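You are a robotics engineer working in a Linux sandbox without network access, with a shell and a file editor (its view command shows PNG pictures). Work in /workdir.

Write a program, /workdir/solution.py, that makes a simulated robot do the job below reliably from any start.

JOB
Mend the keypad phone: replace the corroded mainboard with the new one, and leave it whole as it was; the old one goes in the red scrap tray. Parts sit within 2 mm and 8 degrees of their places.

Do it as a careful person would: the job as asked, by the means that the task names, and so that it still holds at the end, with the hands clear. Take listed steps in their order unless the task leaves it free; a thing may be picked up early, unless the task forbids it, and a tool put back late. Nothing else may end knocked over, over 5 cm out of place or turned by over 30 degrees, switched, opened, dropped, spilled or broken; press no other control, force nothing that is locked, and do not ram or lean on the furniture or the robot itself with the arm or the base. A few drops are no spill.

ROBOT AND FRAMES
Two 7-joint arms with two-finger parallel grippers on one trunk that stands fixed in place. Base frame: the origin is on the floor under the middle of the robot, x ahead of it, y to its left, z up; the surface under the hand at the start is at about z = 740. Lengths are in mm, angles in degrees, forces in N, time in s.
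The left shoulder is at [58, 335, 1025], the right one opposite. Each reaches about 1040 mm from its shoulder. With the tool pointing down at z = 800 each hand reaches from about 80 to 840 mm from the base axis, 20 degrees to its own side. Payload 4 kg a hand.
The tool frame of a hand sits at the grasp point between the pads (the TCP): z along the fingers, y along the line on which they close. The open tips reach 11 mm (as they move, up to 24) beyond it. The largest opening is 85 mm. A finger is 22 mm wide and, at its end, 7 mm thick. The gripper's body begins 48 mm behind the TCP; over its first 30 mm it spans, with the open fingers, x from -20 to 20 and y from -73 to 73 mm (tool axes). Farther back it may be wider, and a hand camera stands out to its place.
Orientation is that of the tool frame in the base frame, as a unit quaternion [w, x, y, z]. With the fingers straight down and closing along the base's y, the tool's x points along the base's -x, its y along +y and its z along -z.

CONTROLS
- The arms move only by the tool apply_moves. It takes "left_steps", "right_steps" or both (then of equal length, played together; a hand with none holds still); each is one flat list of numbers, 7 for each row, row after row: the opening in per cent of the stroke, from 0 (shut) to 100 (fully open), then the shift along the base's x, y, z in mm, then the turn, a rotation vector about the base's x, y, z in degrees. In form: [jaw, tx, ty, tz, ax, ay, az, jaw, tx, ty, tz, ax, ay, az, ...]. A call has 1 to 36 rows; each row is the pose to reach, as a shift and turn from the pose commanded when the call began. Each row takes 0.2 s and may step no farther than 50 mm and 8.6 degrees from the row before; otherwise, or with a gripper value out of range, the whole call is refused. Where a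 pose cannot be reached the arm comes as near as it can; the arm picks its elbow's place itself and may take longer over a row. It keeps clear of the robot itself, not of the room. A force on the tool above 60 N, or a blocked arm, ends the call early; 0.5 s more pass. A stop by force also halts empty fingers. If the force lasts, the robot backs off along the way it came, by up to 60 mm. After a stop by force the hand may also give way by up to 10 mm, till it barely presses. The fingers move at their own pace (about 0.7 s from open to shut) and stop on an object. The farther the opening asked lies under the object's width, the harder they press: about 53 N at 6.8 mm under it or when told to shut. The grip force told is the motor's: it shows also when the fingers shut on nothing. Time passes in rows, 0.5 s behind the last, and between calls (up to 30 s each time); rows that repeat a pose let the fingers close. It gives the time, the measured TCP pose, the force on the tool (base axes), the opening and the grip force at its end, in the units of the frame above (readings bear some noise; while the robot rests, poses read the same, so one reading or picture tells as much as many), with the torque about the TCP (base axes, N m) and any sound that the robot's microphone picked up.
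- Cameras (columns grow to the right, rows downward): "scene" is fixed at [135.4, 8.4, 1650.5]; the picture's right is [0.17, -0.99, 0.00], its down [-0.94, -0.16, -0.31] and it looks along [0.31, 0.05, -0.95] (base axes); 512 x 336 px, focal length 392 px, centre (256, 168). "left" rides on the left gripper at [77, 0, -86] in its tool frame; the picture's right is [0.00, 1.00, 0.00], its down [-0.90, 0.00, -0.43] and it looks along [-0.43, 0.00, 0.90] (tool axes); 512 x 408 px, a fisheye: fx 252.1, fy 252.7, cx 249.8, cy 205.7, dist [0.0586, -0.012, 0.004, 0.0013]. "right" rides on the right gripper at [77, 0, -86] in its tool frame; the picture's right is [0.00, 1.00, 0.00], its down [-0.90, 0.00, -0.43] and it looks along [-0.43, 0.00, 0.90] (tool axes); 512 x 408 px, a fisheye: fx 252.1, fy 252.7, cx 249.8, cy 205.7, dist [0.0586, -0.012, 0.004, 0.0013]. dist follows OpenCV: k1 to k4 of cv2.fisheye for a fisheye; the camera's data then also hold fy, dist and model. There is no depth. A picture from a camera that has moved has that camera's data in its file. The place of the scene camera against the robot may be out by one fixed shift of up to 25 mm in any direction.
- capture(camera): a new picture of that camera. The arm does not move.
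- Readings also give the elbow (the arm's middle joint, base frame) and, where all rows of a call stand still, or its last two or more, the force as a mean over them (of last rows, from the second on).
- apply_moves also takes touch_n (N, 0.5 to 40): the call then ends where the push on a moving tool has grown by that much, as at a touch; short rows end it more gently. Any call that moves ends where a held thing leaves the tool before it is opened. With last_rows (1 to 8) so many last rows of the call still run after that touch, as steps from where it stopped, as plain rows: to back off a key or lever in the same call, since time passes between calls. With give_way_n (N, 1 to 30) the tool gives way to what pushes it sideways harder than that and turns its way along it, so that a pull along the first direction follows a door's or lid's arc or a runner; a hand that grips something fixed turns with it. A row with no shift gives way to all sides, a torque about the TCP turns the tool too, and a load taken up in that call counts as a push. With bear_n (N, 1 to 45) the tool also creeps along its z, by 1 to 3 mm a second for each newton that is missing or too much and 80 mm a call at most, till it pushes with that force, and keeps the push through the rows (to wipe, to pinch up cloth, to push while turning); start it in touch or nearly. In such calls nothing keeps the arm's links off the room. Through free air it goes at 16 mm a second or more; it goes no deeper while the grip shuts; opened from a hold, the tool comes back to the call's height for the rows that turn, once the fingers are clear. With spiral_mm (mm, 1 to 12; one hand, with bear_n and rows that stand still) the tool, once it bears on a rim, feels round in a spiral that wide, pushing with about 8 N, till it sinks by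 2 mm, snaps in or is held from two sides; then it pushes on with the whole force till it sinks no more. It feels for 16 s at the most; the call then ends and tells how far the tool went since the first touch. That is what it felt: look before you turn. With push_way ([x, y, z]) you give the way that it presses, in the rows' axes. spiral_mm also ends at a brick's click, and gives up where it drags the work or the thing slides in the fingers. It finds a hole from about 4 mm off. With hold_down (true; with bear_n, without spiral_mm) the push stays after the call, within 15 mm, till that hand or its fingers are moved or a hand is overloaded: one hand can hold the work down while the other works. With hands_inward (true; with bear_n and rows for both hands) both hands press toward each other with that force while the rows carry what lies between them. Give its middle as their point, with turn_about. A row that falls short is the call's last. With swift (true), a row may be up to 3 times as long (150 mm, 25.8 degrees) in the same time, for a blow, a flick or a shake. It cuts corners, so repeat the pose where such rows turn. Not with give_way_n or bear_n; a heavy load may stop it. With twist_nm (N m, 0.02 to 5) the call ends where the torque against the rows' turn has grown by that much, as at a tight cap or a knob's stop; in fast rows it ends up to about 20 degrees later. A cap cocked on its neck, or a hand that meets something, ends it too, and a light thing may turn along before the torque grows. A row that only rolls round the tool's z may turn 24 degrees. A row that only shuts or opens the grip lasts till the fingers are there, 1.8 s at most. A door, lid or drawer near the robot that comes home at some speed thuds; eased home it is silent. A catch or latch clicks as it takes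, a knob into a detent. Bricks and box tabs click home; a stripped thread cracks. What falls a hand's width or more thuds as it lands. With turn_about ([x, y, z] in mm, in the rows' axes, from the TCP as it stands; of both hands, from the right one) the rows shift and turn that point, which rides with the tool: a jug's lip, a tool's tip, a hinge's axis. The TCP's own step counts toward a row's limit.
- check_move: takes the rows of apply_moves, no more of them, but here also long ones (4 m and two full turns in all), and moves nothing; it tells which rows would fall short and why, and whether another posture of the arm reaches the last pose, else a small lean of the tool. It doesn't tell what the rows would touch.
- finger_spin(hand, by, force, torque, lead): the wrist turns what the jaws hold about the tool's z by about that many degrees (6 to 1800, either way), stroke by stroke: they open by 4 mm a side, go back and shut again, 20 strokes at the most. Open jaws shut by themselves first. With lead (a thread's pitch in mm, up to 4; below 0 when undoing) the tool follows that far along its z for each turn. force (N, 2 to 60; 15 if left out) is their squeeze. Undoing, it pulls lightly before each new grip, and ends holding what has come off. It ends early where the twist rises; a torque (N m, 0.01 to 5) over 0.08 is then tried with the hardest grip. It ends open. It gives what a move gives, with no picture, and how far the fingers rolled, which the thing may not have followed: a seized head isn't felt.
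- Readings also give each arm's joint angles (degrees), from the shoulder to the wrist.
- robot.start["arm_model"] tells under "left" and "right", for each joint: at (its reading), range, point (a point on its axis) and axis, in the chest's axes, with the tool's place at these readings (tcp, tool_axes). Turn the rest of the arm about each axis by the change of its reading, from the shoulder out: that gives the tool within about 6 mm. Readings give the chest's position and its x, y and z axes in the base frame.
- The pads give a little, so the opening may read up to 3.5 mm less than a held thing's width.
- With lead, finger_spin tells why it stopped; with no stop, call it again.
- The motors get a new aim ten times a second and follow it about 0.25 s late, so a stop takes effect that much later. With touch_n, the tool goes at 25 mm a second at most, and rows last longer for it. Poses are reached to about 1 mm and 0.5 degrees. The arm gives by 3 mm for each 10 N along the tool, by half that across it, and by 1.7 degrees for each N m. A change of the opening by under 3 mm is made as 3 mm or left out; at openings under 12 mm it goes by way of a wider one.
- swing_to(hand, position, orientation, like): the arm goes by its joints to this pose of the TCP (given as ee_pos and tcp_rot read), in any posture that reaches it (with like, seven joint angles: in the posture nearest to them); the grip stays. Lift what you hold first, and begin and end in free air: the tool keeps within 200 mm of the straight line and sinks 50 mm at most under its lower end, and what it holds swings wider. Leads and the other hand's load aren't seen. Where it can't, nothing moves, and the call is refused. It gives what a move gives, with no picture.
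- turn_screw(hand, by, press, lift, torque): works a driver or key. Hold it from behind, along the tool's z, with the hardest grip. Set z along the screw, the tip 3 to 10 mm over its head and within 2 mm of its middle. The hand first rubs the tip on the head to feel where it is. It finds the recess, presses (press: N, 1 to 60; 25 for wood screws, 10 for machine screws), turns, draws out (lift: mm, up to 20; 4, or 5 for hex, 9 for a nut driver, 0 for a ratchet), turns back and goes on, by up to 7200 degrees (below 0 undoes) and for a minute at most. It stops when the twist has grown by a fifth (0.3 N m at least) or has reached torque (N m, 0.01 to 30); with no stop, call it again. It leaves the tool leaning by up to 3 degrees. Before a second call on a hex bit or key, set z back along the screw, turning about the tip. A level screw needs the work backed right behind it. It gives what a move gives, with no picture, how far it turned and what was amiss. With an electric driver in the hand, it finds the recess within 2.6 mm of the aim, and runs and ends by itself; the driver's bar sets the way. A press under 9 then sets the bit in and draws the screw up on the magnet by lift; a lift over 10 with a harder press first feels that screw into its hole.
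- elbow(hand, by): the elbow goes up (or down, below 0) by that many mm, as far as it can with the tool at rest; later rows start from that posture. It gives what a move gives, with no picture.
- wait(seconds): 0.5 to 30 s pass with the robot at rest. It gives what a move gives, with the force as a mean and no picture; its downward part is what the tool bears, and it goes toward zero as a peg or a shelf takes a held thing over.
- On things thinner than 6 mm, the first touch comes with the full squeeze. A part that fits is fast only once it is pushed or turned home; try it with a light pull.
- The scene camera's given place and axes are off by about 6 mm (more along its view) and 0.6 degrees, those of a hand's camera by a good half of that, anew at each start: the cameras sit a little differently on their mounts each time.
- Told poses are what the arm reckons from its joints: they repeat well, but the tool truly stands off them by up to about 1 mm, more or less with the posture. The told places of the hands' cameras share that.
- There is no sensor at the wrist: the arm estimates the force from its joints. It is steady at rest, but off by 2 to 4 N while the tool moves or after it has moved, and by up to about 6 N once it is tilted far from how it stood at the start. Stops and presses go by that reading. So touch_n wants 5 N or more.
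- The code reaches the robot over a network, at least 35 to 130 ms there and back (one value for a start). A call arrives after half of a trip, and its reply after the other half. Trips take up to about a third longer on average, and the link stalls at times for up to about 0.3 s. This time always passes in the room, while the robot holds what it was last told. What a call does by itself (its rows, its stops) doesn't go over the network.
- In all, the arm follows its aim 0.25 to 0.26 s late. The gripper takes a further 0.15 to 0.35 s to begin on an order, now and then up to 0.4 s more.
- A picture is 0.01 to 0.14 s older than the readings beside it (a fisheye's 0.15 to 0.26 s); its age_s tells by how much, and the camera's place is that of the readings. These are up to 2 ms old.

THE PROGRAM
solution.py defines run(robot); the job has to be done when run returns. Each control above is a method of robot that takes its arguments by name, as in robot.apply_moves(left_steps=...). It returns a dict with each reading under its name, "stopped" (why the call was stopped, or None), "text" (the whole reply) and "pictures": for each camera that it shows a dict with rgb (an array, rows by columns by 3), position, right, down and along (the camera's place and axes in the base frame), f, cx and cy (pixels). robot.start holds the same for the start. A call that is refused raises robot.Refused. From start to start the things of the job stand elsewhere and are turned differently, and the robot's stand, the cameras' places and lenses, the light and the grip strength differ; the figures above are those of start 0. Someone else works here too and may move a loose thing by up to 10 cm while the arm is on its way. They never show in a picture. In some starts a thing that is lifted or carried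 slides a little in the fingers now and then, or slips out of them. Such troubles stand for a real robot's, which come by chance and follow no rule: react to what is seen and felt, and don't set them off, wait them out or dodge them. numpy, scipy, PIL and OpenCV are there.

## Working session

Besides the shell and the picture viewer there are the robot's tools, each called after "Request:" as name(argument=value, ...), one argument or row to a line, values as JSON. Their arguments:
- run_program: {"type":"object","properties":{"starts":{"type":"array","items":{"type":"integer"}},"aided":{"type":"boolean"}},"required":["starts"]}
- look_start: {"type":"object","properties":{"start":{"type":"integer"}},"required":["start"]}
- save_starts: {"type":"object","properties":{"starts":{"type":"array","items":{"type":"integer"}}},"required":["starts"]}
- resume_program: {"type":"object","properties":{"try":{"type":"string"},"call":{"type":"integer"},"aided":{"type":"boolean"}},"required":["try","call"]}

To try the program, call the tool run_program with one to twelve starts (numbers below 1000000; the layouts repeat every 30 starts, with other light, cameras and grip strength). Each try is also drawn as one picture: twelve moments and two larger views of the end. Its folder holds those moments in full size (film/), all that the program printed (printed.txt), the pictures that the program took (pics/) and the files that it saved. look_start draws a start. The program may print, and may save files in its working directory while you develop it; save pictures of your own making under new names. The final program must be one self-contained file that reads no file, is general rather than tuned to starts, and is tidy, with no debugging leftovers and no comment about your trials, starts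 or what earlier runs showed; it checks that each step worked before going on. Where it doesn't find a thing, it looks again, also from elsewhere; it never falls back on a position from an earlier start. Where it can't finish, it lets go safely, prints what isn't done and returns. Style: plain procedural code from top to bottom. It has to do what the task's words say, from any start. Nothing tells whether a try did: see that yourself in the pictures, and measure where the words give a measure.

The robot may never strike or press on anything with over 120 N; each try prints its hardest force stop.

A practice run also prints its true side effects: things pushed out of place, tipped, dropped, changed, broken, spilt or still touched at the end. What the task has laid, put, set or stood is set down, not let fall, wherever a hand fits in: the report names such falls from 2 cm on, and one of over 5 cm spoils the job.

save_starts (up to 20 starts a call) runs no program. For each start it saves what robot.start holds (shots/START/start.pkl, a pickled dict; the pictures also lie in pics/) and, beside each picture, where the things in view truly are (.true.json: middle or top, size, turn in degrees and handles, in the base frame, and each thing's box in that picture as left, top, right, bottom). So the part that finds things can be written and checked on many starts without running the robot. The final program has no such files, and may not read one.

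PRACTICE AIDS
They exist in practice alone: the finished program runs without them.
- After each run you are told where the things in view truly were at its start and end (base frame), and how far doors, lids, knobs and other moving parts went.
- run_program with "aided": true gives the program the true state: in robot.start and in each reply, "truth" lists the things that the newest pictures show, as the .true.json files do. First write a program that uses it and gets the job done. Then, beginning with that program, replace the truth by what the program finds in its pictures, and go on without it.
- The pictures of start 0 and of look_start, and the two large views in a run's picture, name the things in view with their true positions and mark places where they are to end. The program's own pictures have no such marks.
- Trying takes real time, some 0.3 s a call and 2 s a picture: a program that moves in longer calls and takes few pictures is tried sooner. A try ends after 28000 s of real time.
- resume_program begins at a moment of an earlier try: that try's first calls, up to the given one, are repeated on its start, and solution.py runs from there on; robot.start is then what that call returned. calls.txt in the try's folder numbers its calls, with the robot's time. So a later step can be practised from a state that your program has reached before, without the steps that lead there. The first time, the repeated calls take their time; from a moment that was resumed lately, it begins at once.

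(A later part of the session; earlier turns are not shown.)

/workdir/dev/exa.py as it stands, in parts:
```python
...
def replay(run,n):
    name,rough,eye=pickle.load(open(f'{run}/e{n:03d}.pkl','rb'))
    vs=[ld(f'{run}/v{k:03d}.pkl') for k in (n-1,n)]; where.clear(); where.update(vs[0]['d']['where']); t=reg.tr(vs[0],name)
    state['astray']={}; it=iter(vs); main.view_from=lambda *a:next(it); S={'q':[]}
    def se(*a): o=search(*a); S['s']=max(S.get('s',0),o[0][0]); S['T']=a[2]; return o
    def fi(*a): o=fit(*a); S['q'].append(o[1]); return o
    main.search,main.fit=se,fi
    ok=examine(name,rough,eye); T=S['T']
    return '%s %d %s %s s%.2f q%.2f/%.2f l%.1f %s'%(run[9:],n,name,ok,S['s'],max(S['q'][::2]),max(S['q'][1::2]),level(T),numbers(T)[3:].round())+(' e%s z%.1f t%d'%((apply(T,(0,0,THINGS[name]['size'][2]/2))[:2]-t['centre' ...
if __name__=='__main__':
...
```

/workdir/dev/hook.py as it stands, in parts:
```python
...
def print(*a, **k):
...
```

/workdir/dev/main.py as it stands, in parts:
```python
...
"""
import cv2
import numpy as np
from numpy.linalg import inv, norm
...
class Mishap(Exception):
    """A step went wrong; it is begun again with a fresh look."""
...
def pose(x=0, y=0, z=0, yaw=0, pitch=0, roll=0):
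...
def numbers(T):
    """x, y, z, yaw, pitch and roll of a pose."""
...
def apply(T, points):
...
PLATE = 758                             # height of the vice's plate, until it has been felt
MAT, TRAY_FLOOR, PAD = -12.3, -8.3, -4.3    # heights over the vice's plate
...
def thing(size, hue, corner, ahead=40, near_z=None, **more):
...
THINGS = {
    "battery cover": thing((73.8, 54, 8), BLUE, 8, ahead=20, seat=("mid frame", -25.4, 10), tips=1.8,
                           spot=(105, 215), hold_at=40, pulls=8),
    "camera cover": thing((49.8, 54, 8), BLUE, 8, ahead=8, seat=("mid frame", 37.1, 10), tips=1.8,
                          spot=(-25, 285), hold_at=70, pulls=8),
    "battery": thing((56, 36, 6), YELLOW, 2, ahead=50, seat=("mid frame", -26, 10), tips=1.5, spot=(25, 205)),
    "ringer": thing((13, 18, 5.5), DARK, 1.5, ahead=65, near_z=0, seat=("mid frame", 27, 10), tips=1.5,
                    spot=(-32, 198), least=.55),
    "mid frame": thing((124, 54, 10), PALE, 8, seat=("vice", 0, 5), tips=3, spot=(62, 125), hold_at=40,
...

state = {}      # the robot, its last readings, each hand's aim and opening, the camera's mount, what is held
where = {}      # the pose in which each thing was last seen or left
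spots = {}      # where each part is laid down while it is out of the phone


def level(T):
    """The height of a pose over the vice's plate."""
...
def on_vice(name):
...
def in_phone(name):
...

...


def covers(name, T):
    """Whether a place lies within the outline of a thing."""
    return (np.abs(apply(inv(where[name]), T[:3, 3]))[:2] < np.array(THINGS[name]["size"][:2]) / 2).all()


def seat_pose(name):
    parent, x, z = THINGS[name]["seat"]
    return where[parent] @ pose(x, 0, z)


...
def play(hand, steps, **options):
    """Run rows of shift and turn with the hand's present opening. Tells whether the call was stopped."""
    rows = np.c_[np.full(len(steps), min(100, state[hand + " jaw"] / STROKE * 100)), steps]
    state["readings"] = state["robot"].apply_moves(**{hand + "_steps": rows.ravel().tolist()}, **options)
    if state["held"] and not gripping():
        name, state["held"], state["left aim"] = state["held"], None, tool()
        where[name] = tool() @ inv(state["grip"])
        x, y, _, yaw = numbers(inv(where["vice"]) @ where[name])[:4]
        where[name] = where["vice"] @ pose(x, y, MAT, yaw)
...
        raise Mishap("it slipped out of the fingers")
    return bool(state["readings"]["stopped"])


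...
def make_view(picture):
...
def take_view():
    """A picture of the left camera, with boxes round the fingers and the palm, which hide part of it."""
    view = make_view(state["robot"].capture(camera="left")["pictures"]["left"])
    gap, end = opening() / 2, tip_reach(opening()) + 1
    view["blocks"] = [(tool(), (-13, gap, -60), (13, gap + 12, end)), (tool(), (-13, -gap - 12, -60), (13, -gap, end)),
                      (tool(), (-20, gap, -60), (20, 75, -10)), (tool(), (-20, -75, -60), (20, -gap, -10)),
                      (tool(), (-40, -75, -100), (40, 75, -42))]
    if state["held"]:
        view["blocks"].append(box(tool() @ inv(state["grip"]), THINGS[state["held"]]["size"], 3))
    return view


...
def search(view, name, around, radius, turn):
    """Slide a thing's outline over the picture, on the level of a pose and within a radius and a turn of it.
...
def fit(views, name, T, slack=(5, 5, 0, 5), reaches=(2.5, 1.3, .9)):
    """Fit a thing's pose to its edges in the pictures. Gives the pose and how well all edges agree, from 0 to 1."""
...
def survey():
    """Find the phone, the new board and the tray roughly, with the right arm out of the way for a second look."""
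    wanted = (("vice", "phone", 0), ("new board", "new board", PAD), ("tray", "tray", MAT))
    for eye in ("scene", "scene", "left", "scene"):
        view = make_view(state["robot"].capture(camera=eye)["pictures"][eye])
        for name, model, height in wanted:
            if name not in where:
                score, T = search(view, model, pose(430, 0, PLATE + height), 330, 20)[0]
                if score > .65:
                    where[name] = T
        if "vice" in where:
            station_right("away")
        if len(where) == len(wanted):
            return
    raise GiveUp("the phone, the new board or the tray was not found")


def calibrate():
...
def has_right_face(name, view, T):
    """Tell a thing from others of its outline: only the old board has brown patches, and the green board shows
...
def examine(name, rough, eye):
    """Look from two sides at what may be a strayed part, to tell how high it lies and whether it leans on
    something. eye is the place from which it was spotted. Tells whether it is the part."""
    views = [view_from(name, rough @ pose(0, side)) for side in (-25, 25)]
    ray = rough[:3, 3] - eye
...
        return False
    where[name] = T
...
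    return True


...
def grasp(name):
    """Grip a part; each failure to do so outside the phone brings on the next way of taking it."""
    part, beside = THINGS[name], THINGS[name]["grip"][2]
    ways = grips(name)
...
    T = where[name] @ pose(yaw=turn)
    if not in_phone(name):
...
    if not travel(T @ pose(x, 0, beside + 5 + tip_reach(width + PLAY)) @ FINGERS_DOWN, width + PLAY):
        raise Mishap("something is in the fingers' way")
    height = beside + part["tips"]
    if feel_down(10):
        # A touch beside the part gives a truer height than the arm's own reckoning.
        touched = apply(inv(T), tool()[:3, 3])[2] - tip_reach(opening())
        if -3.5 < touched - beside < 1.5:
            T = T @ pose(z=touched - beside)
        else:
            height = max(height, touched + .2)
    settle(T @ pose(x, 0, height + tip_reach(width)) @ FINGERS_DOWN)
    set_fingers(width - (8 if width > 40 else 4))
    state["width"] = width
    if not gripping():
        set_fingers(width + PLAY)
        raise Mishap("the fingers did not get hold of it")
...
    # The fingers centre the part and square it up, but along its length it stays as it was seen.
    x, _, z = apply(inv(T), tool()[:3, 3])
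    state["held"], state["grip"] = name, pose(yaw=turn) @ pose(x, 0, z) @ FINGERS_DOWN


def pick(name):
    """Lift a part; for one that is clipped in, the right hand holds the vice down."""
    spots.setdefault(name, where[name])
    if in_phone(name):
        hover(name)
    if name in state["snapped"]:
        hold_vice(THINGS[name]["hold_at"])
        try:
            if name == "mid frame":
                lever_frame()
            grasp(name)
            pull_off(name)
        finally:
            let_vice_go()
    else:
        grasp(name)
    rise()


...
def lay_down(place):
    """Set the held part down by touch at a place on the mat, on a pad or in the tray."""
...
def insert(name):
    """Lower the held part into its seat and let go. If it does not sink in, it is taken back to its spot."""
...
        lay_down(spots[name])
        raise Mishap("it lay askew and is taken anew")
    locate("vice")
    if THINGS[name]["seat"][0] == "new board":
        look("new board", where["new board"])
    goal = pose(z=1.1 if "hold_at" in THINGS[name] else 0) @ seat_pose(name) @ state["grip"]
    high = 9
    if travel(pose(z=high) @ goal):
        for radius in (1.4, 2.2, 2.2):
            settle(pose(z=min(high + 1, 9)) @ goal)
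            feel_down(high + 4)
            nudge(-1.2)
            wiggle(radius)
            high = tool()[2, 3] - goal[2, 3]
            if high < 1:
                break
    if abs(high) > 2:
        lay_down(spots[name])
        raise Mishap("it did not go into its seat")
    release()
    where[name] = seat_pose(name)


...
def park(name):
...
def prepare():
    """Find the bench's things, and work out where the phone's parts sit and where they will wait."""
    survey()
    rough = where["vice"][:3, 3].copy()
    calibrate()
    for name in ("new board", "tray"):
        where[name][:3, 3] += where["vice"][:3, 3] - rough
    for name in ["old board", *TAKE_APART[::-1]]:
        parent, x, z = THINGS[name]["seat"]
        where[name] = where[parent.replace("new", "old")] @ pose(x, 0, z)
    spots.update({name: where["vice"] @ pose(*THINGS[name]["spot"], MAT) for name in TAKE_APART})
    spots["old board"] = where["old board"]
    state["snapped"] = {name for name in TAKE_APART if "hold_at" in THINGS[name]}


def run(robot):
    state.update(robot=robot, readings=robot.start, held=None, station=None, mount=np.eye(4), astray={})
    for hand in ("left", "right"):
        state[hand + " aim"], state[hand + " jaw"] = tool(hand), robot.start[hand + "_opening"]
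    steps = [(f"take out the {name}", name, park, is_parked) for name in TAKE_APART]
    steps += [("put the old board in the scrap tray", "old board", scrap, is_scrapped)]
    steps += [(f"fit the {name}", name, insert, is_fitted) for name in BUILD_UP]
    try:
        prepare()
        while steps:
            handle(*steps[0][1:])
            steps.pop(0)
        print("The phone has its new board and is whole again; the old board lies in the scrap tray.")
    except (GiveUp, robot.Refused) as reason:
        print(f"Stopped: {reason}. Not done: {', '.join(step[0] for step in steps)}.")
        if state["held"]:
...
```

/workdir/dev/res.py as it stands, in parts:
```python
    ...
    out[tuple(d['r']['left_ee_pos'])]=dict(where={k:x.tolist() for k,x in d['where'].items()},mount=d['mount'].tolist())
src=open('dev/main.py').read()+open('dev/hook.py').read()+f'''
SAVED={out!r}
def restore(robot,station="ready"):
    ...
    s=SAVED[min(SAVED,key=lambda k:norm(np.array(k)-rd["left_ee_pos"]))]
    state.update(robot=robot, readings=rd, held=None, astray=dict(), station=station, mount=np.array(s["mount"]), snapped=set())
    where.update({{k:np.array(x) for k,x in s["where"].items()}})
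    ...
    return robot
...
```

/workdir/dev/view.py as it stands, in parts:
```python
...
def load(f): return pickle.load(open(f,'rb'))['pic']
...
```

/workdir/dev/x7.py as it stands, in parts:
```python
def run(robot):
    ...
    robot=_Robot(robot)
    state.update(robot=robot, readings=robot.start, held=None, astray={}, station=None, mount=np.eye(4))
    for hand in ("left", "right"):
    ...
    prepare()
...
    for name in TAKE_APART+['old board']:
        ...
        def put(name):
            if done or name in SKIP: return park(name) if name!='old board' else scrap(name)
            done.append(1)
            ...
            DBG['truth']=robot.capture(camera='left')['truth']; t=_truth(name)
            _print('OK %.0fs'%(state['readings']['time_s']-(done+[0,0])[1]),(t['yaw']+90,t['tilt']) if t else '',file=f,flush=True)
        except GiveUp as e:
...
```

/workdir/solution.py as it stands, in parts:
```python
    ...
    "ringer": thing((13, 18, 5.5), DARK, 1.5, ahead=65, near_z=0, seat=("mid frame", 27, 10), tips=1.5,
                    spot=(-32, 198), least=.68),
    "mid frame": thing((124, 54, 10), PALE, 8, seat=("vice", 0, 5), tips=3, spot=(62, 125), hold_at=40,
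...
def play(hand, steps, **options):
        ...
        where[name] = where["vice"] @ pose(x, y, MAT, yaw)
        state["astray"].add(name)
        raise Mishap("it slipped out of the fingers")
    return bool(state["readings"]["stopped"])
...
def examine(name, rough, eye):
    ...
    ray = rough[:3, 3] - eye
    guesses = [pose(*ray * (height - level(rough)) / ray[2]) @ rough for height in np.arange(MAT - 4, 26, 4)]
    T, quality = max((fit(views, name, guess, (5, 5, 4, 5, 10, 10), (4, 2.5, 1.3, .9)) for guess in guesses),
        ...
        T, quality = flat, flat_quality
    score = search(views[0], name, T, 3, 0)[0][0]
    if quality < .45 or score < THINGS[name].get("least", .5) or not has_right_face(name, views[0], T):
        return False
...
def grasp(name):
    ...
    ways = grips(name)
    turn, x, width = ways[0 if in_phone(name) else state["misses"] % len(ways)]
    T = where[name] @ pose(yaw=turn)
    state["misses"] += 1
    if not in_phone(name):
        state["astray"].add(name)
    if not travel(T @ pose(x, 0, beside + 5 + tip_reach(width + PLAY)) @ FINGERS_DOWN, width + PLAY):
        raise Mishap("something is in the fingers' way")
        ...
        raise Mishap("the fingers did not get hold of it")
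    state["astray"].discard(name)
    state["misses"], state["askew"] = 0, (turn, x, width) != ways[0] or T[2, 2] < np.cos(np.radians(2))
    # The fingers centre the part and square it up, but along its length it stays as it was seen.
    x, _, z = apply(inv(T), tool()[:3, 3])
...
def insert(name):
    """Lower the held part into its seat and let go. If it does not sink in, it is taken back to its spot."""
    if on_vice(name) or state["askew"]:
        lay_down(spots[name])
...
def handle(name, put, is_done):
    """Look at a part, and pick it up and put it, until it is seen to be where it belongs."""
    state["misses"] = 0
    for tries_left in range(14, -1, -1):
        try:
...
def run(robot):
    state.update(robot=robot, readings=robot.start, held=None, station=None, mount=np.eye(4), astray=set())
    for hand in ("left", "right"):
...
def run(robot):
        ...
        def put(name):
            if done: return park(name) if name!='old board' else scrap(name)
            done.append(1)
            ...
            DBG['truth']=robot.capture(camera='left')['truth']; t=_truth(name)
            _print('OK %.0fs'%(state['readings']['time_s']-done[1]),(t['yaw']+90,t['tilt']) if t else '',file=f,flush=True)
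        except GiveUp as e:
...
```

```bash
cd /workdir; python - <<'E'
s=open('dev/main.py').read()
def rep(a,b):
    global s
    assert s.count(a)==1,(s.count(a),a)
    s=s.replace(a,b)
rep("spot=(-32, 198), least=.68)","spot=(-32, 198), least=.55)")
a=s.index("    guesses = [pose(*ray"); b=s.index("    score = search(views[0]")
s=s[:a]+'''    results = []
    for height in np.arange(MAT - 4, 26, 4):
        guess = pose(*ray * (height - level(rough)) / ray[2]) @ rough
        results += [fit(views, name, guess, (5, 5, 4, 5, 10, 10), (4, 2.5, 1.3, .9)),
                    fit(views, name, pose(*numbers(guess)[:4]), (5, 5, 2, 5))]
    T, quality = max(results, key=lambda result: result[1] - .15 * leans(result[0]))
'''+s[b:]
rep('''    score = search(views[0], name, T, 3, 0)[0][0]
''','''    score = max(search(view, name, T, 3, 0)[0][0] for view in views)
''')
rep('''    where[name] = T
    return True


def covers(name, T):
    """Whether a place lies within the outline of a thing."""
    return (np.abs(apply(inv(where[name]), T[:3, 3]))[:2] < np.array(THINGS[name]["size"][:2]) / 2).all()
''','''    where[name] = T
    state["astray"].setdefault(name, 0)
    return True
''')
rep('''def seat_pose(name):''','''def leans(T):
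    return T[2, 2] < np.cos(np.radians(1))


def covers(name, T):
    """Whether a place lies within the outline of a thing."""
    return (np.abs(apply(inv(where[name]), T[:3, 3]))[:2] < np.array(THINGS[name]["size"][:2]) / 2).all()


def seat_pose(name):''')
rep('''state["astray"].add(name)
        raise Mishap("it slipped''','''state["astray"][name] = 0
        raise Mishap("it slipped''')
rep('''    turn, x, width = ways[0 if in_phone(name) else state["misses"] % len(ways)]
    T = where[name] @ pose(yaw=turn)
    state["misses"] += 1
    if not in_phone(name):
        state["astray"].add(name)
''','''    misses = state["astray"].get(name, -1)
    turn, x, width = ways[0 if in_phone(name) else max(misses, 0) % len(ways)]
    T = where[name] @ pose(yaw=turn)
    if not in_phone(name):
        state["astray"][name] = misses + 1
''')
rep('''    state["astray"].discard(name)
    state["misses"], state["askew"] = 0, (turn, x, width) != ways[0] or T[2, 2] < np.cos(np.radians(2))
''','''    state["astray"].pop(name, None)
    state["askew"] = misses >= 0 or on_vice(name)
''')
rep('''    if on_vice(name) or state["askew"]:''','''    if state["askew"]:''')
rep('''    state["misses"] = 0
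''','')
rep("astray=set()","astray={}")
open('dev/main.py','w').write(s)
for f in ('dev/x7.py','dev/res.py'):
    t=open(f).read().replace('astray=set()','astray={}' if 'x7' in f else 'astray=dict()'); open(f,'w').write(t)
t=open('dev/exa.py').read()
t=t.replace("it=iter(vs);","state['astray']={}; it=iter(vs);").replace("S['s']=o[0][0]; S['T']","S['s']=max(S.get('s',0),o[0][0]); S['T']").replace("max(S['q'][:-1]),S['q'][-1]","max(S['q'][::2]),max(S['q'][1::2])")
open('dev/exa.py','w').write(t)
t=open('dev/x7.py').read()
t=t.replace("            if done: return","            if done or name in SKIP: return").replace("    f=open('drop.txt','w')","    f=open('drop.txt','w'); SKIP=['battery cover','camera cover','battery']").replace("-done[1])","-(done+[0,0])[1])")
open('dev/x7.py','w').write(t)
E
python dev/exa.py 041_start23:42,47 041_start24:42,47,56 041_start28:42,44 041_start21:12,14 041_start24:12,23; cat dev/main.py dev/hook.py dev/x7.py > solution.py; python -c "import solution"; rm -f log.txt
```

```text
start23 42 ringer True s0.68 q0.70/0.70 l-0.6 [-15.   0.   0.] e[-0.3 -1.4] z-0.9 t0
start23 47 ringer False s0.63 q0.29/0.40 l12.5 [1. 0. 0.] e[ 14.5 -41.8] z12.1 t0
start24 42 ringer False s0.60 q0.31/0.35 l10.7 [2. 0. 0.] e[ 20.7 -65.4] z22.2 t0
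start24 47 ringer True s0.72 q0.63/0.59 l-13.9 [-5.  0.  1.] e[ 0.2 -1.3] z-2.4 t0
start24 56 ringer True s0.62 q0.57/0.39 l12.4 [-19.  46. -46.] e[ 20.9 -65.3] z23.9 t0
start28 42 ringer True s0.78 q0.68/0.45 l-12.4 [-5. -0. -0.] e[-0.5 -0.5] z-1.2 t0
start28 44 ringer True s0.70 q0.54/0.54 l-12.1 [-5. -0. -0.] e[-0.1 -0.9] z-0.9 t0
start21 12 battery cover False s0.59 q0.44/0.34 l18.0 [1. 0. 0.] e[ 20.7 -61.7] z29.6 t90
start21 14 battery cover False s0.59 q0.46/0.35 l18.0 [1. 0. 0.] e[ 20.7 -61.8] z29.6 t90
start24 12 battery cover True s0.99 q1.00/0.31 l-2.7 [  2.   3. -18.] e[ 1.  -0.9] z8.8 t18
start24 23 camera cover True s0.98 q1.00/0.11 l1.2 [ 12.  -0. -30.] e[ 1.6 -2. ] z12.7 t33
```

Request:
run_program(
  starts=[21,23,24,29],
  aided=true,
)

```text
start 21: the program ran to its end; ended at 612 s after 390 calls; force stops 0; side effects: none; picture: runs/042_start21/film.png
truly, at the start (base frame, mm): new mainboard middle [435.0, -50.0, 756.0], turned -90.0 degrees; front shell middle [380.0, 65.0, 763.0], turned -90.0 degrees; mid frame middle [380.0, 65.0, 769.0], turned -90.0 degrees; battery cover middle [355.0, 65.0, 777.0], turned -90.0 degrees; camera cover middle [417.0, 65.0, 777.0], turned -90.0 degrees; red scrap tray top [335.0, -170.0, 750.0], turned -90.0 degrees; scrap tray middle [335.0, -170.0, 755.0], turned -90.0 degrees; keypad phone leaflet middle [695.0, 26.0, 873.0], turned -78.0 degrees; phone vice middle [380.0, 65.0, 754.0], turned -90.0 degrees; grey work board middle [380.0, 65.0, 747.0], turned -90.0 degrees
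truly, at the end (base frame, mm): new mainboard middle [436.0, -49.0, 756.0], turned -90.0 degrees; shield lid middle [348.0, 205.0, 748.0], turned -90.0 degrees; small camera middle [353.0, 157.0, 750.0], turned 20.0 degrees; slim battery middle [405.0, 270.0, 749.0], turned -89.0 degrees; front shell middle [381.0, 68.0, 763.0], turned -89.0 degrees; mid frame middle [442.0, 189.0, 752.0], turned -90.0 degrees; battery cover middle [486.0, 280.0, 750.0], turned -90.0 degrees; camera cover middle [356.0, 350.0, 750.0], turned -90.0 degrees; corroded mainboard middle [336.0, -169.0, 752.0], turned -91.0 degrees; red scrap tray top [336.0, -169.0, 750.0], turned -90.0 degrees; scrap tray middle [336.0, -169.0, 755.0], turned -90.0 degrees; phone vice middle [381.0, 68.0, 754.0], turned -89.0 degrees; grey work board middle [380.0, 66.0, 747.0], turned -90.0 degrees; keypad phone leaflet middle [695.0, 26.0, 873.0], turned -78.0 degrees

start 23: the program ran to its end; ended at 610 s after 374 calls; force stops 0; side effects: none; picture: runs/042_start23/film.png
truly, at the start (base frame, mm): new mainboard middle [435.0, 0.0, 756.0], turned -90.0 degrees; front shell middle [380.0, 115.0, 763.0], turned -90.0 degrees; mid frame middle [380.0, 115.0, 769.0], turned -90.0 degrees; battery cover middle [355.0, 115.0, 777.0], turned -90.0 degrees; camera cover middle [417.0, 115.0, 777.0], turned -90.0 degrees; red scrap tray top [335.0, -120.0, 750.0], turned -90.0 degrees; scrap tray middle [335.0, -120.0, 755.0], turned -90.0 degrees; phone vice middle [380.0, 115.0, 754.0], turned -90.0 degrees; keypad phone leaflet middle [690.0, 83.0, 873.0], turned -94.0 degrees; grey work board middle [380.0, 115.0, 747.0], turned -90.0 degrees
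truly, at the end (base frame, mm): new mainboard middle [435.0, 1.0, 756.0], turned -90.0 degrees; small camera middle [346.0, 204.0, 750.0], turned -89.0 degrees; slim battery middle [404.0, 320.0, 749.0], turned -90.0 degrees; front shell middle [382.0, 119.0, 763.0], turned -89.0 degrees; mid frame middle [442.0, 239.0, 752.0], turned -90.0 degrees; battery cover middle [484.0, 330.0, 750.0], turned -90.0 degrees; camera cover middle [354.0, 399.0, 750.0], turned -90.0 degrees; corroded mainboard middle [336.0, -119.0, 752.0], turned -90.0 degrees; red scrap tray top [336.0, -119.0, 750.0], turned -90.0 degrees; scrap tray middle [336.0, -119.0, 755.0], turned -90.0 degrees; phone vice middle [382.0, 119.0, 754.0], turned -89.0 degrees; grey work board middle [381.0, 116.0, 747.0], turned -90.0 degrees; keypad phone leaflet middle [690.0, 83.0, 873.0], turned -94.0 degrees

start 24: the program ran to its end; ended at 1475 s after 787 calls; force stops 0; side effects: none; picture: runs/042_start24/film.png
truly, at the start (base frame, mm): new mainboard middle [435.0, -50.0, 756.0], turned -90.0 degrees; front shell middle [380.0, 65.0, 763.0], turned -90.0 degrees; mid frame middle [380.0, 65.0, 769.0], turned -90.0 degrees; battery cover middle [355.0, 65.0, 777.0], turned -90.0 degrees; camera cover middle [417.0, 65.0, 777.0], turned -90.0 degrees; red scrap tray top [335.0, -170.0, 750.0], turned -90.0 degrees; scrap tray middle [335.0, -170.0, 755.0], turned -90.0 degrees; keypad phone leaflet middle [673.0, -16.0, 873.0], turned -91.0 degrees; phone vice middle [380.0, 65.0, 754.0], turned -90.0 degrees; grey work board middle [380.0, 65.0, 747.0], turned -90.0 degrees
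truly, at the end (base frame, mm): new mainboard middle [436.0, -49.0, 756.0], turned -90.0 degrees; shield lid middle [348.0, 205.0, 748.0], turned -90.0 degrees; small camera middle [375.0, 160.0, 751.0], turned 64.0 degrees; slim battery middle [405.0, 262.0, 749.0], turned -87.0 degrees; ringer middle [348.0, 263.0, 749.0], turned -90.0 degrees; front shell middle [381.0, 68.0, 763.0], turned -89.0 degrees; mid frame middle [442.0, 190.0, 752.0], turned -90.0 degrees; battery cover middle [485.0, 279.0, 750.0], turned -90.0 degrees; camera cover middle [355.0, 350.0, 750.0], turned -90.0 degrees; corroded mainboard middle [381.0, 68.0, 768.0], turned -89.0 degrees; red scrap tray top [336.0, -169.0, 750.0], turned -90.0 degrees; scrap tray middle [336.0, -169.0, 755.0], turned -90.0 degrees; phone vice middle [381.0, 68.0, 754.0], turned -89.0 degrees; grey work board middle [380.0, 66.0, 747.0], turned -90.0 degrees; keypad phone leaflet middle [673.0, -16.0, 873.0], turned -91.0 degrees

start 29: the program ran to its end; ended at 592 s after 382 calls; force stops 0; side effects: none; picture: runs/042_start29/film.png
truly, at the start (base frame, mm): new mainboard middle [535.0, 50.0, 756.0], turned -90.0 degrees; front shell middle [480.0, 165.0, 763.0], turned -90.0 degrees; mid frame middle [480.0, 165.0, 769.0], turned -90.0 degrees; battery cover middle [455.0, 165.0, 777.0], turned -90.0 degrees; camera cover middle [517.0, 165.0, 777.0], turned -90.0 degrees; red scrap tray top [435.0, -70.0, 750.0], turned -90.0 degrees; scrap tray middle [435.0, -70.0, 755.0], turned -90.0 degrees; phone vice middle [480.0, 165.0, 754.0], turned -90.0 degrees; grey work board middle [480.0, 165.0, 747.0], turned -90.0 degrees; keypad phone leaflet middle [789.0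, 263.0, 873.0], turned -87.0 degrees
truly, at the end (base frame, mm): new mainboard middle [536.0, 52.0, 756.0], turned -90.0 degrees; shield lid middle [447.0, 305.0, 748.0], turned -90.0 degrees; slim battery middle [505.0, 369.0, 749.0], turned -90.0 degrees; ringer middle [448.0, 363.0, 749.0], turned -90.0 degrees; front shell middle [483.0, 169.0, 763.0], turned -88.0 degrees; mid frame middle [542.0, 290.0, 752.0], turned -90.0 degrees; battery cover middle [586.0, 380.0, 750.0], turned -90.0 degrees; camera cover middle [454.0, 450.0, 750.0], turned -90.0 degrees; corroded mainboard middle [437.0, -69.0, 752.0], turned -90.0 degrees; red scrap tray top [436.0, -69.0, 750.0], turned -90.0 degrees; scrap tray middle [436.0, -69.0, 755.0], turned -90.0 degrees; phone vice middle [483.0, 169.0, 754.0], turned -88.0 degrees; grey work board middle [481.0, 167.0, 747.0], turned -90.0 degrees
```

```bash
cd /workdir; for d in runs/042_*; do echo == $d; sed 's/array//; s/[][()]//g; s/\.0//g; s/  */ /g' $d/drop.txt | grep -v "^OK"; done
```

```text
== runs/042_start21
ringer y 51 v021 11.5, 52.6, 0, 6, 0 OK 41s 0, 0
mid frame y 13 v029 6.5, 16.7, 3, -1, 8 OK 39s 0, 0
shield lid y 42 v037 -26.1, 44. , 0, -7, 0 OK 56s 0, 0
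small camera y 50 v059 -27.9, 89. , -12, 110, 0 OK 6s 110, 0
old board y 45 v066 -8. , -59.2, -12, 1, 25 OK 76s -1, 0
== runs/042_start23
ringer y 65 v021 5.8, 64.6, -12, 5, 0 OK 114s 0, 0
mid frame y 56 v038 28.9, 59.9, -12, 0, 17 OK 37s 0, 0
shield lid y 66 v046 -27.8, 66.8, -12, 2, 0 OK 59s 0, 0
small camera y 13 v057 36.2, 14.9, 9, 3, 14 OK 40s 1, 0
old board y 61 v065 -10.8, -61.2, -12, 1, 22 OK 47s 0, 0
== runs/042_start24
ringer y 48 v021 10.8, 48.9, 0, 1, 0 OK 63s 0, 0
mid frame y 42 v032 17.7, 49.9, -12, -5, 24 OK 68s 0, 0
shield lid y 17 v043 -25.6, 28.5, 0, 1, 30 OK 78s 0, 0
small camera y 54 v057 -6.8, 92.5, -14, 154, 113 FAIL t to its place
== runs/042_start29
ringer y 47 v030 11.7, 47. , 0, 3, 0 OK 63s 0, 0
mid frame y 46 v041 21.8, 52.3, -12, -4, 24 OK 35s 0, 0
shield lid y 18 v049 -24.7, 20.9, 7, 1, 9 OK 38s 0, 0
small camera y 42 v057 5.6, 43.6, 0, 2, 0 OK 39s 0, 0
old board y 49 v065 -10.6, -48.9, -4, 2, 11 OK 46s 0, 0
```

```bash
cd /workdir; python - <<'E'
s=open('dev/main.py').read()
def rep(a,b):
    global s
    assert s.count(a)==1,(s.count(a),a)
    s=s.replace(a,b)
rep('''    if quality < .45 or score < THINGS[name].get("least", .75) or not has_right_face(name, views[0], T):
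        return False
''','''    if quality < .45 or score < THINGS[name].get("least", .75) or T[2, 2] < .65:
        return False
    if not has_right_face(name, views[0], T):
        return False
''')
rep('''    spots.setdefault(name, where[name])
''','')
rep('''    spots["old board"] = where["old board"]
''','''    spots.update({name: where[name] for name in ("old board", "new board")})
''')
rep('''        if state["held"]:
            lay_down(spots[state["held"]])
''','''        if state["held"]:
            with suppress(Mishap):
                park(state["held"])
''')
rep('''import cv2
''','''from contextlib import suppress

import cv2
''')
rep('''state = {}      # the robot, its last readings, each hand's aim and opening, the camera's mount, what is held
where = {}      # the pose in which each thing was last seen or left
spots = {}      # where each part is laid down while it is out of the phone
''','''state = {}      # the robot, its last readings, each hand's aim and opening, the camera's mount, what is held and how
where = {}      # the pose in which each thing was last seen or left
spots = {}      # where each part is laid down while it is out of the phone
astray = {}     # for each part that has dropped or was moved, how often the fingers have missed it since
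''')
s=s.replace('state["astray"]','astray').replace(', astray={})',')')
open('dev/main.py','w').write(s)
for f in ('dev/x7.py','dev/res.py'):
    t=open(f).read().replace('astray={}, ','').replace('astray=dict(), ',''); open(f,'w').write(t)
E
cp dev/main.py solution.py; python -c "import solution"; python -m pyflakes solution.py 2>&1 | head; awk 'length>120' solution.py; wc -l solution.py
```

```text
python3.13: No module named pyflakes
889 solution.py
```

Request:
run_program(
  starts=[103,217,334,448,559,661,775,886,992,1020],
)

```text
start 103: the program ran to its end; ended at 638 s after 417 calls; force stops 0; side effects: none; picture: runs/043_start103/film.png
truly, at the start (base frame, mm): new mainboard middle [485.0, 50.0, 756.0], turned -90.0 degrees; front shell middle [430.0, 165.0, 763.0], turned -90.0 degrees; mid frame middle [430.0, 165.0, 769.0], turned -90.0 degrees; battery cover middle [405.0, 165.0, 777.0], turned -90.0 degrees; camera cover middle [467.0, 165.0, 777.0], turned -90.0 degrees; red scrap tray top [385.0, -70.0, 750.0], turned -90.0 degrees; scrap tray middle [385.0, -70.0, 755.0], turned -90.0 degrees; phone vice middle [430.0, 165.0, 754.0], turned -90.0 degrees; grey work board middle [430.0, 165.0, 747.0], turned -90.0 degrees; keypad phone leaflet middle [728.0, 176.0, 873.0], turned -96.0 degrees
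truly, at the end (base frame, mm): new mainboard middle [486.0, 52.0, 756.0], turned -90.0 degrees; shield lid middle [398.0, 304.0, 748.0], turned -89.0 degrees; small camera middle [398.0, 255.0, 750.0], turned -90.0 degrees; slim battery middle [454.0, 370.0, 749.0], turned -90.0 degrees; ringer middle [397.0, 363.0, 749.0], turned -90.0 degrees; front shell middle [432.0, 170.0, 763.0], turned -88.0 degrees; mid frame middle [493.0, 290.0, 752.0], turned -89.0 degrees; battery cover middle [535.0, 380.0, 750.0], turned -90.0 degrees; camera cover middle [404.0, 450.0, 750.0], turned -89.0 degrees; corroded mainboard middle [388.0, 42.0, 755.0], turned -89.0 degrees; red scrap tray top [386.0, -68.0, 750.0], turned -90.0 degrees; scrap tray middle [386.0, -68.0, 755.0], turned -90.0 degrees; phone vice middle [432.0, 170.0, 754.0], turned -88.0 degrees; grey work board middle [431.0, 167.0, 747.0], turned -90.0 degrees; keypad phone leaflet middle [728.0, 176.0, 873.0], turned -96.0 degrees
Searching for the old board.
The old board: something is in the fingers' way.
Searching for the old board.
The old board: something is in the fingers' way.
Searching for the old board.
The old board: something is in the fingers' way.
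Searching for the old board.
The old board: something is in the fingers' way.
Searching for the old board.
The old board: something is in the fingers' way.
Searching for the old board.
The old board: something is in the fingers' way.
Searching for the old board.
The old board: something is in the fingers' way.
Searching for the old board.
The old board: something is in the fingers' way.
Searching for the old board.
The old board: something is in the fingers' way.
Searching for the old board.
The old board: something is in the fingers' way.
Searching for the old board.
Searching for the tray.
The old board: something is in the fingers' way.
Searching for the old board.
The old board: something is in the fingers' way.
Searching for the old board.
The old board: something is in the fingers' way.
Searching for the old board.
Stopped: the old board could not be brought to its place. Not done: put the old board in the scrap tray, fit the new board, fit the small camera, fit the shield lid, fit the mid frame, fit the ringer, fit the battery, fit the camera cover, fit the battery cover.

start 217: the program ran to its end; ended at 873 s after 547 calls; force stops 0; side effects: none; picture: runs/043_start217/film.png
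truly, at the start (base frame, mm): new mainboard middle [485.0, -100.0, 756.0], turned -90.0 degrees; front shell middle [430.0, 15.0, 763.0], turned -90.0 degrees; mid frame middle [430.0, 15.0, 769.0], turned -90.0 degrees; battery cover middle [405.0, 15.0, 777.0], turned -90.0 degrees; camera cover middle [467.0, 15.0, 777.0], turned -90.0 degrees; red scrap tray top [385.0, -220.0, 750.0], turned -90.0 degrees; scrap tray middle [385.0, -220.0, 755.0], turned -90.0 degrees; phone vice middle [430.0, 15.0, 754.0], turned -90.0 degrees; grey work board middle [430.0, 15.0, 747.0], turned -90.0 degrees; keypad phone leaflet middle [759.0, 28.0, 873.0], turned -80.0 degrees
truly, at the end (base frame, mm): front shell middle [432.0, 17.0, 763.0], turned -89.0 degrees; mid frame middle [432.0, 17.0, 769.0], turned -89.0 degrees; battery cover middle [407.0, 17.0, 777.0], turned -89.0 degrees; camera cover middle [469.0, 18.0, 777.0], turned -89.0 degrees; corroded mainboard middle [385.0, -218.0, 752.0], turned -90.0 degrees; red scrap tray top [386.0, -219.0, 750.0], turned -90.0 degrees; phone vice middle [432.0, 17.0, 754.0], turned -89.0 degrees; grey work board middle [431.0, 16.0, 747.0], turned -90.0 degrees; scrap tray middle [386.0, -219.0, 755.0], turned -90.0 degrees; keypad phone leaflet middle [759.0, 28.0, 873.0], turned -80.0 degrees
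The shield lid: it lay askew and is taken anew.
The phone has its new board and is whole again; the old board lies in the scrap tray.

start 334: the program ran to its end; ended at 771 s after 512 calls; force stops 0; side effects: none; picture: runs/043_start334/film.png
truly, at the start (base frame, mm): new mainboard middle [435.0, 0.0, 756.0], turned -90.0 degrees; front shell middle [380.0, 115.0, 763.0], turned -90.0 degrees; mid frame middle [380.0, 115.0, 769.0], turned -90.0 degrees; battery cover middle [355.0, 115.0, 777.0], turned -90.0 degrees; camera cover middle [417.0, 115.0, 777.0], turned -90.0 degrees; red scrap tray top [335.0, -120.0, 750.0], turned -90.0 degrees; scrap tray middle [335.0, -120.0, 755.0], turned -90.0 degrees; keypad phone leaflet middle [670.0, 51.0, 873.0], turned -85.0 degrees; phone vice middle [380.0, 115.0, 754.0], turned -90.0 degrees; grey work board middle [380.0, 115.0, 747.0], turned -90.0 degrees
truly, at the end (base frame, mm): front shell middle [382.0, 118.0, 763.0], turned -89.0 degrees; mid frame middle [382.0, 118.0, 769.0], turned -89.0 degrees; battery cover middle [356.0, 117.0, 777.0], turned -89.0 degrees; camera cover middle [419.0, 119.0, 777.0], turned -89.0 degrees; corroded mainboard middle [336.0, -120.0, 752.0], turned -90.0 degrees; red scrap tray top [336.0, -119.0, 750.0], turned -90.0 degrees; phone vice middle [382.0, 118.0, 754.0], turned -89.0 degrees; grey work board middle [381.0, 116.0, 747.0], turned -90.0 degrees; scrap tray middle [336.0, -119.0, 755.0], turned -90.0 degrees; keypad phone leaflet middle [670.0, 51.0, 873.0], turned -85.0 degrees
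The small camera: the fingers did not get hold of it.
The small camera: the fingers did not get hold of it.
The phone has its new board and is whole again; the old board lies in the scrap tray.

start 448: the program ran to its end; ended at 8 s after 6 calls; force stops 0; side effects: none; picture: runs/043_start448/film.png
truly, at the start (base frame, mm): new mainboard middle [435.0, 0.0, 756.0], turned -90.0 degrees; front shell middle [380.0, 115.0, 763.0], turned -90.0 degrees; mid frame middle [380.0, 115.0, 769.0], turned -90.0 degrees; battery cover middle [355.0, 115.0, 777.0], turned -90.0 degrees; camera cover middle [417.0, 115.0, 777.0], turned -90.0 degrees; red scrap tray top [335.0, -120.0, 750.0], turned -90.0 degrees; keypad phone leaflet middle [682.0, 210.0, 873.0], turned -85.0 degrees; scrap tray middle [335.0, -120.0, 755.0], turned -90.0 degrees; phone vice middle [380.0, 115.0, 754.0], turned -90.0 degrees; grey work board middle [380.0, 115.0, 747.0], turned -90.0 degrees
truly, at the end (base frame, mm): new mainboard middle [435.0, 0.0, 756.0], turned -90.0 degrees; front shell middle [380.0, 115.0, 763.0], turned -90.0 degrees; mid frame middle [380.0, 115.0, 769.0], turned -90.0 degrees; battery cover middle [355.0, 115.0, 777.0], turned -90.0 degrees; camera cover middle [417.0, 115.0, 777.0], turned -90.0 degrees; red scrap tray top [335.0, -120.0, 750.0], turned -90.0 degrees; scrap tray middle [335.0, -120.0, 755.0], turned -90.0 degrees; keypad phone leaflet middle [682.0, 210.0, 873.0], turned -85.0 degrees
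Stopped: the phone, the new board or the tray was not found. Not done: take out the battery cover, take out the camera cover, take out the battery, take out the ringer, take out the mid frame, take out the shield lid, take out the small camera, put the old board in the scrap tray, fit the new board, fit the small camera, fit the shield lid, fit the mid frame, fit the ringer, fit the battery, fit the camera cover, fit the battery cover.

start 559: the program ran to its end; ended at 789 s after 516 calls; force stops 0; side effects: none; picture: runs/043_start559/film.png
truly, at the start (base frame, mm): new mainboard middle [485.0, 50.0, 756.0], turned -90.0 degrees; front shell middle [430.0, 165.0, 763.0], turned -90.0 degrees; mid frame middle [430.0, 165.0, 769.0], turned -90.0 degrees; battery cover middle [405.0, 165.0, 777.0], turned -90.0 degrees; camera cover middle [467.0, 165.0, 777.0], turned -90.0 degrees; red scrap tray top [385.0, -70.0, 750.0], turned -90.0 degrees; phone vice middle [430.0, 165.0, 754.0], turned -90.0 degrees; scrap tray middle [385.0, -70.0, 755.0], turned -90.0 degrees; grey work board middle [430.0, 165.0, 747.0], turned -90.0 degrees; keypad phone leaflet middle [723.0, 198.0, 873.0], turned -97.0 degrees
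truly, at the end (base frame, mm): front shell middle [433.0, 170.0, 763.0], turned -89.0 degrees; mid frame middle [433.0, 170.0, 769.0], turned -88.0 degrees; battery cover middle [407.0, 169.0, 777.0], turned -88.0 degrees; camera cover middle [470.0, 171.0, 777.0], turned -88.0 degrees; corroded mainboard middle [386.0, -68.0, 752.0], turned -90.0 degrees; red scrap tray top [386.0, -68.0, 750.0], turned -90.0 degrees; phone vice middle [433.0, 170.0, 754.0], turned -89.0 degrees; grey work board middle [431.0, 167.0, 747.0], turned -90.0 degrees; scrap tray middle [386.0, -68.0, 755.0], turned -90.0 degrees; keypad phone leaflet middle [723.0, 198.0, 873.0], turned -97.0 degrees
Searching for the ringer.
The ringer: it lay askew and is taken anew.
The phone has its new board and is whole again; the old board lies in the scrap tray.

start 661: the program ran to its end; ended at 1102 s after 699 calls; force stops 0; side effects: none; picture: runs/043_start661/film.png
truly, at the start (base frame, mm): new mainboard middle [435.0, 50.0, 756.0], turned -90.0 degrees; front shell middle [380.0, 165.0, 763.0], turned -90.0 degrees; mid frame middle [380.0, 165.0, 769.0], turned -90.0 degrees; battery cover middle [355.0, 165.0, 777.0], turned -90.0 degrees; camera cover middle [417.0, 165.0, 777.0], turned -90.0 degrees; red scrap tray top [335.0, -70.0, 750.0], turned -90.0 degrees; keypad phone leaflet middle [700.0, 119.0, 873.0], turned -95.0 degrees; scrap tray middle [335.0, -70.0, 755.0], turned -90.0 degrees; phone vice middle [380.0, 165.0, 754.0], turned -90.0 degrees; grey work board middle [380.0, 165.0, 747.0], turned -90.0 degrees
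truly, at the end (base frame, mm): front shell middle [382.0, 170.0, 763.0], turned -89.0 degrees; mid frame middle [382.0, 170.0, 769.0], turned -89.0 degrees; battery cover middle [357.0, 170.0, 777.0], turned -89.0 degrees; camera cover middle [419.0, 171.0, 777.0], turned -89.0 degrees; corroded mainboard middle [334.0, -68.0, 752.0], turned -89.0 degrees; red scrap tray top [336.0, -59.0, 750.0], turned -90.0 degrees; phone vice middle [382.0, 170.0, 754.0], turned -89.0 degrees; grey work board middle [381.0, 167.0, 747.0], turned -90.0 degrees; scrap tray middle [336.0, -59.0, 755.0], turned -90.0 degrees; keypad phone leaflet middle [700.0, 119.0, 873.0], turned -95.0 degrees
The battery: it slipped out of the fingers.
Searching for the battery.
The small camera: the fingers did not get hold of it.
The new board: it slipped out of the fingers.
Searching for the new board.
The new board: it lay askew and is taken anew.
Searching for the ringer.
The ringer: something is in the fingers' way.
Searching for the ringer.
The ringer: something is in the fingers' way.
Searching for the ringer.
The ringer: something is in the fingers' way.
Searching for the ringer.
The ringer: something is in the fingers' way.
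Searching for the ringer.
The ringer: something is in the fingers' way.
Searching for the ringer.
The ringer: something is in the fingers' way.
Searching for the ringer.
The ringer: something is in the fingers' way.
Searching for the ringer.
The ringer: something is in the fingers' way.
Searching for the ringer.
The ringer: something is in the fingers' way.
Searching for the ringer.
The ringer: something is in the fingers' way.
Searching for the ringer.
The ringer: it lay askew and is taken anew.
The phone has its new board and is whole again; the old board lies in the scrap tray.

start 775: the program ran to its end; ended at 848 s after 550 calls; force stops 0; side effects: none; picture: runs/043_start775/film.png
truly, at the start (base frame, mm): new mainboard middle [535.0, 50.0, 756.0], turned -90.0 degrees; front shell middle [480.0, 165.0, 763.0], turned -90.0 degrees; mid frame middle [480.0, 165.0, 769.0], turned -90.0 degrees; battery cover middle [455.0, 165.0, 777.0], turned -90.0 degrees; camera cover middle [517.0, 165.0, 777.0], turned -90.0 degrees; red scrap tray top [435.0, -70.0, 750.0], turned -90.0 degrees; scrap tray middle [435.0, -70.0, 755.0], turned -90.0 degrees; phone vice middle [480.0, 165.0, 754.0], turned -90.0 degrees; grey work board middle [480.0, 165.0, 747.0], turned -90.0 degrees; keypad phone leaflet middle [761.0, 168.0, 873.0], turned -86.0 degrees
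truly, at the end (base frame, mm): front shell middle [482.0, 168.0, 763.0], turned -88.0 degrees; mid frame middle [482.0, 168.0, 769.0], turned -88.0 degrees; battery cover middle [457.0, 167.0, 777.0], turned -88.0 degrees; camera cover middle [519.0, 169.0, 777.0], turned -88.0 degrees; corroded mainboard middle [436.0, -69.0, 752.0], turned -90.0 degrees; red scrap tray top [436.0, -69.0, 750.0], turned -90.0 degrees; phone vice middle [482.0, 168.0, 754.0], turned -88.0 degrees; grey work board middle [481.0, 166.0, 747.0], turned -90.0 degrees; scrap tray middle [436.0, -69.0, 755.0], turned -90.0 degrees; keypad phone leaflet middle [761.0, 168.0, 873.0], turned -86.0 degrees
The small camera: the fingers did not get hold of it.
Searching for the ringer.
The ringer: it lay askew and is taken anew.
The phone has its new board and is whole again; the old board lies in the scrap tray.

start 886: the program ran to its end; ended at 796 s after 508 calls; force stops 0; side effects: none; picture: runs/043_start886/film.png
truly, at the start (base frame, mm): new mainboard middle [535.0, -50.0, 756.0], turned -90.0 degrees; front shell middle [480.0, 65.0, 763.0], turned -90.0 degrees; mid frame middle [480.0, 65.0, 769.0], turned -90.0 degrees; battery cover middle [455.0, 65.0, 777.0], turned -90.0 degrees; camera cover middle [517.0, 65.0, 777.0], turned -90.0 degrees; red scrap tray top [435.0, -170.0, 750.0], turned -90.0 degrees; phone vice middle [480.0, 65.0, 754.0], turned -90.0 degrees; grey work board middle [480.0, 65.0, 747.0], turned -90.0 degrees; scrap tray middle [435.0, -170.0, 755.0], turned -90.0 degrees; keypad phone leaflet middle [783.0, 15.0, 873.0], turned -86.0 degrees
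truly, at the end (base frame, mm): front shell middle [483.0, 68.0, 763.0], turned -89.0 degrees; mid frame middle [483.0, 68.0, 769.0], turned -89.0 degrees; battery cover middle [458.0, 68.0, 777.0], turned -89.0 degrees; camera cover middle [520.0, 69.0, 777.0], turned -89.0 degrees; corroded mainboard middle [435.0, -168.0, 752.0], turned -90.0 degrees; red scrap tray top [436.0, -169.0, 750.0], turned -90.0 degrees; phone vice middle [483.0, 68.0, 754.0], turned -89.0 degrees; grey work board middle [481.0, 66.0, 747.0], turned -90.0 degrees; scrap tray middle [436.0, -169.0, 755.0], turned -90.0 degrees; keypad phone leaflet middle [783.0, 15.0, 873.0], turned -86.0 degrees
The phone has its new board and is whole again; the old board lies in the scrap tray.

start 992: the program ran to its end; ended at 1049 s after 646 calls; force stops 0; side effects: none; picture: runs/043_start992/film.png
truly, at the start (base frame, mm): new mainboard middle [485.0, 50.0, 756.0], turned -90.0 degrees; front shell middle [430.0, 165.0, 763.0], turned -90.0 degrees; mid frame middle [430.0, 165.0, 769.0], turned -90.0 degrees; battery cover middle [405.0, 165.0, 777.0], turned -90.0 degrees; camera cover middle [467.0, 165.0, 777.0], turned -90.0 degrees; red scrap tray top [385.0, -70.0, 750.0], turned -90.0 degrees; keypad phone leaflet middle [725.0, 240.0, 873.0], turned -89.0 degrees; scrap tray middle [385.0, -70.0, 755.0], turned -90.0 degrees; phone vice middle [430.0, 165.0, 754.0], turned -90.0 degrees; grey work board middle [430.0, 165.0, 747.0], turned -90.0 degrees
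truly, at the end (base frame, mm): front shell middle [433.0, 170.0, 763.0], turned -89.0 degrees; mid frame middle [433.0, 170.0, 769.0], turned -89.0 degrees; battery cover middle [407.0, 170.0, 777.0], turned -89.0 degrees; camera cover middle [470.0, 171.0, 777.0], turned -89.0 degrees; corroded mainboard middle [386.0, -67.0, 752.0], turned -90.0 degrees; red scrap tray top [386.0, -68.0, 750.0], turned -90.0 degrees; phone vice middle [433.0, 170.0, 754.0], turned -89.0 degrees; grey work board middle [431.0, 167.0, 747.0], turned -90.0 degrees; scrap tray middle [386.0, -68.0, 755.0], turned -90.0 degrees; keypad phone leaflet middle [725.0, 240.0, 873.0], turned -89.0 degrees
The battery: it slipped out of the fingers.
Searching for the battery.
The small camera: the fingers did not get hold of it.
Searching for the small camera.
The small camera: it slipped out of the fingers.
Searching for the small camera.
The small camera: something is in the fingers' way.
Searching for the small camera.
The small camera: it lay askew and is taken anew.
The battery: it did not go into its seat.
The camera cover: it slipped out of the fingers.
Searching for the camera cover.
The camera cover: it lay askew and is taken anew.
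The phone has its new board and is whole again; the old board lies in the scrap tray.

start 1020: the program ran to its end; ended at 881 s after 576 calls; force stops 0; side effects: none; picture: runs/043_start1020/film.png
truly, at the start (base frame, mm): new mainboard middle [485.0, 0.0, 756.0], turned -90.0 degrees; front shell middle [430.0, 115.0, 763.0], turned -90.0 degrees; mid frame middle [430.0, 115.0, 769.0], turned -90.0 degrees; battery cover middle [405.0, 115.0, 777.0], turned -90.0 degrees; camera cover middle [467.0, 115.0, 777.0], turned -90.0 degrees; red scrap tray top [385.0, -120.0, 750.0], turned -90.0 degrees; scrap tray middle [385.0, -120.0, 755.0], turned -90.0 degrees; keypad phone leaflet middle [722.0, 77.0, 873.0], turned -95.0 degrees; phone vice middle [430.0, 115.0, 754.0], turned -90.0 degrees; grey work board middle [430.0, 115.0, 747.0], turned -90.0 degrees
truly, at the end (base frame, mm): front shell middle [433.0, 118.0, 763.0], turned -89.0 degrees; mid frame middle [433.0, 118.0, 769.0], turned -89.0 degrees; battery cover middle [407.0, 118.0, 777.0], turned -89.0 degrees; camera cover middle [470.0, 119.0, 777.0], turned -89.0 degrees; corroded mainboard middle [384.0, -119.0, 752.0], turned -89.0 degrees; red scrap tray top [386.0, -119.0, 750.0], turned -90.0 degrees; phone vice middle [433.0, 118.0, 754.0], turned -89.0 degrees; grey work board middle [431.0, 116.0, 747.0], turned -90.0 degrees; scrap tray middle [386.0, -119.0, 755.0], turned -90.0 degrees; keypad phone leaflet middle [722.0, 77.0, 873.0], turned -95.0 degrees
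The old board: it slipped out of the fingers.
Searching for the old board.
The battery: it slipped out of the fingers.
Searching for the battery.
The battery: it lay askew and is taken anew.
The phone has its new board and is whole again; the old board lies in the scrap tray.
```

```bash
cd /workdir; ls runs/043_start448/pics; cat > /tmp/a.py <<'E'
import sys,json; sys.path.insert(0,'dev')
from off import *
def pic(f):
    j=json.load(open(f[:-4]+'.json')); j['rgb']=cv2.imread(f)[...,::-1]; return j
for f in sorted(glob.glob('runs/043_start448/pics/*.png'))[-4:]:
    v=make_view(pic(f))
    print(f[-14:],[(m,round(search(v,m,pose(430,0,PLATE+h),330,20)[0][0],2),search(v,m,pose(430,0,PLATE+h),330,20)[0][1][:2,3].round()) for m,h in (('phone',0),('new board',PAD),('tray',MAT))])
a=cv2.imread(sorted(glob.glob('runs/043_start448/pics/*scene.png'))[-1])
b=cv2.imread(sorted(glob.glob('runs/043_start103/pics/*left.png'))[-2])
cv2.imwrite('/tmp/r.png',np.hstack([np.pad(a,((0,72),(0,0),(0,0))),b]))
E
python /tmp/a.py; head -5 runs/043_start103/printed.txt | cut -c1-100
```

```text
000_left.json
000_left.png
000_right.json
000_right.png
000_scene.json
000_scene.png
001_scene.json
001_scene.png
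003_scene.json
003_scene.png
004_left.json
004_left.png
005_scene.json
005_scene.png
/001_scene.png [('phone', 0.97, array([398., 120.])), ('new board', 0.88, array([453.,   6.])), ('tray', 0.36, array([ 351., -112.]))]
/003_scene.png [('phone', 0.97, array([398., 120.])), ('new board', 0.89, array([453.,   6.])), ('tray', 0.37, array([ 351., -115.]))]
s/004_left.png [('phone', 0.64, array([380., 123.])), ('new board', 0.6, array([436.,  10.])), ('tray', 0.37, array([317.,  99.]))]
/005_scene.png [('phone', 0.97, array([398., 120.])), ('new board', 0.89, array([453.,   6.])), ('tray', 0.37, array([ 351., -115.]))]
Searching for the old board.
The old board: something is in the fingers' way.
Searching for the old board.
The old board: something is in the fingers' way.
Searching for the old board.
```

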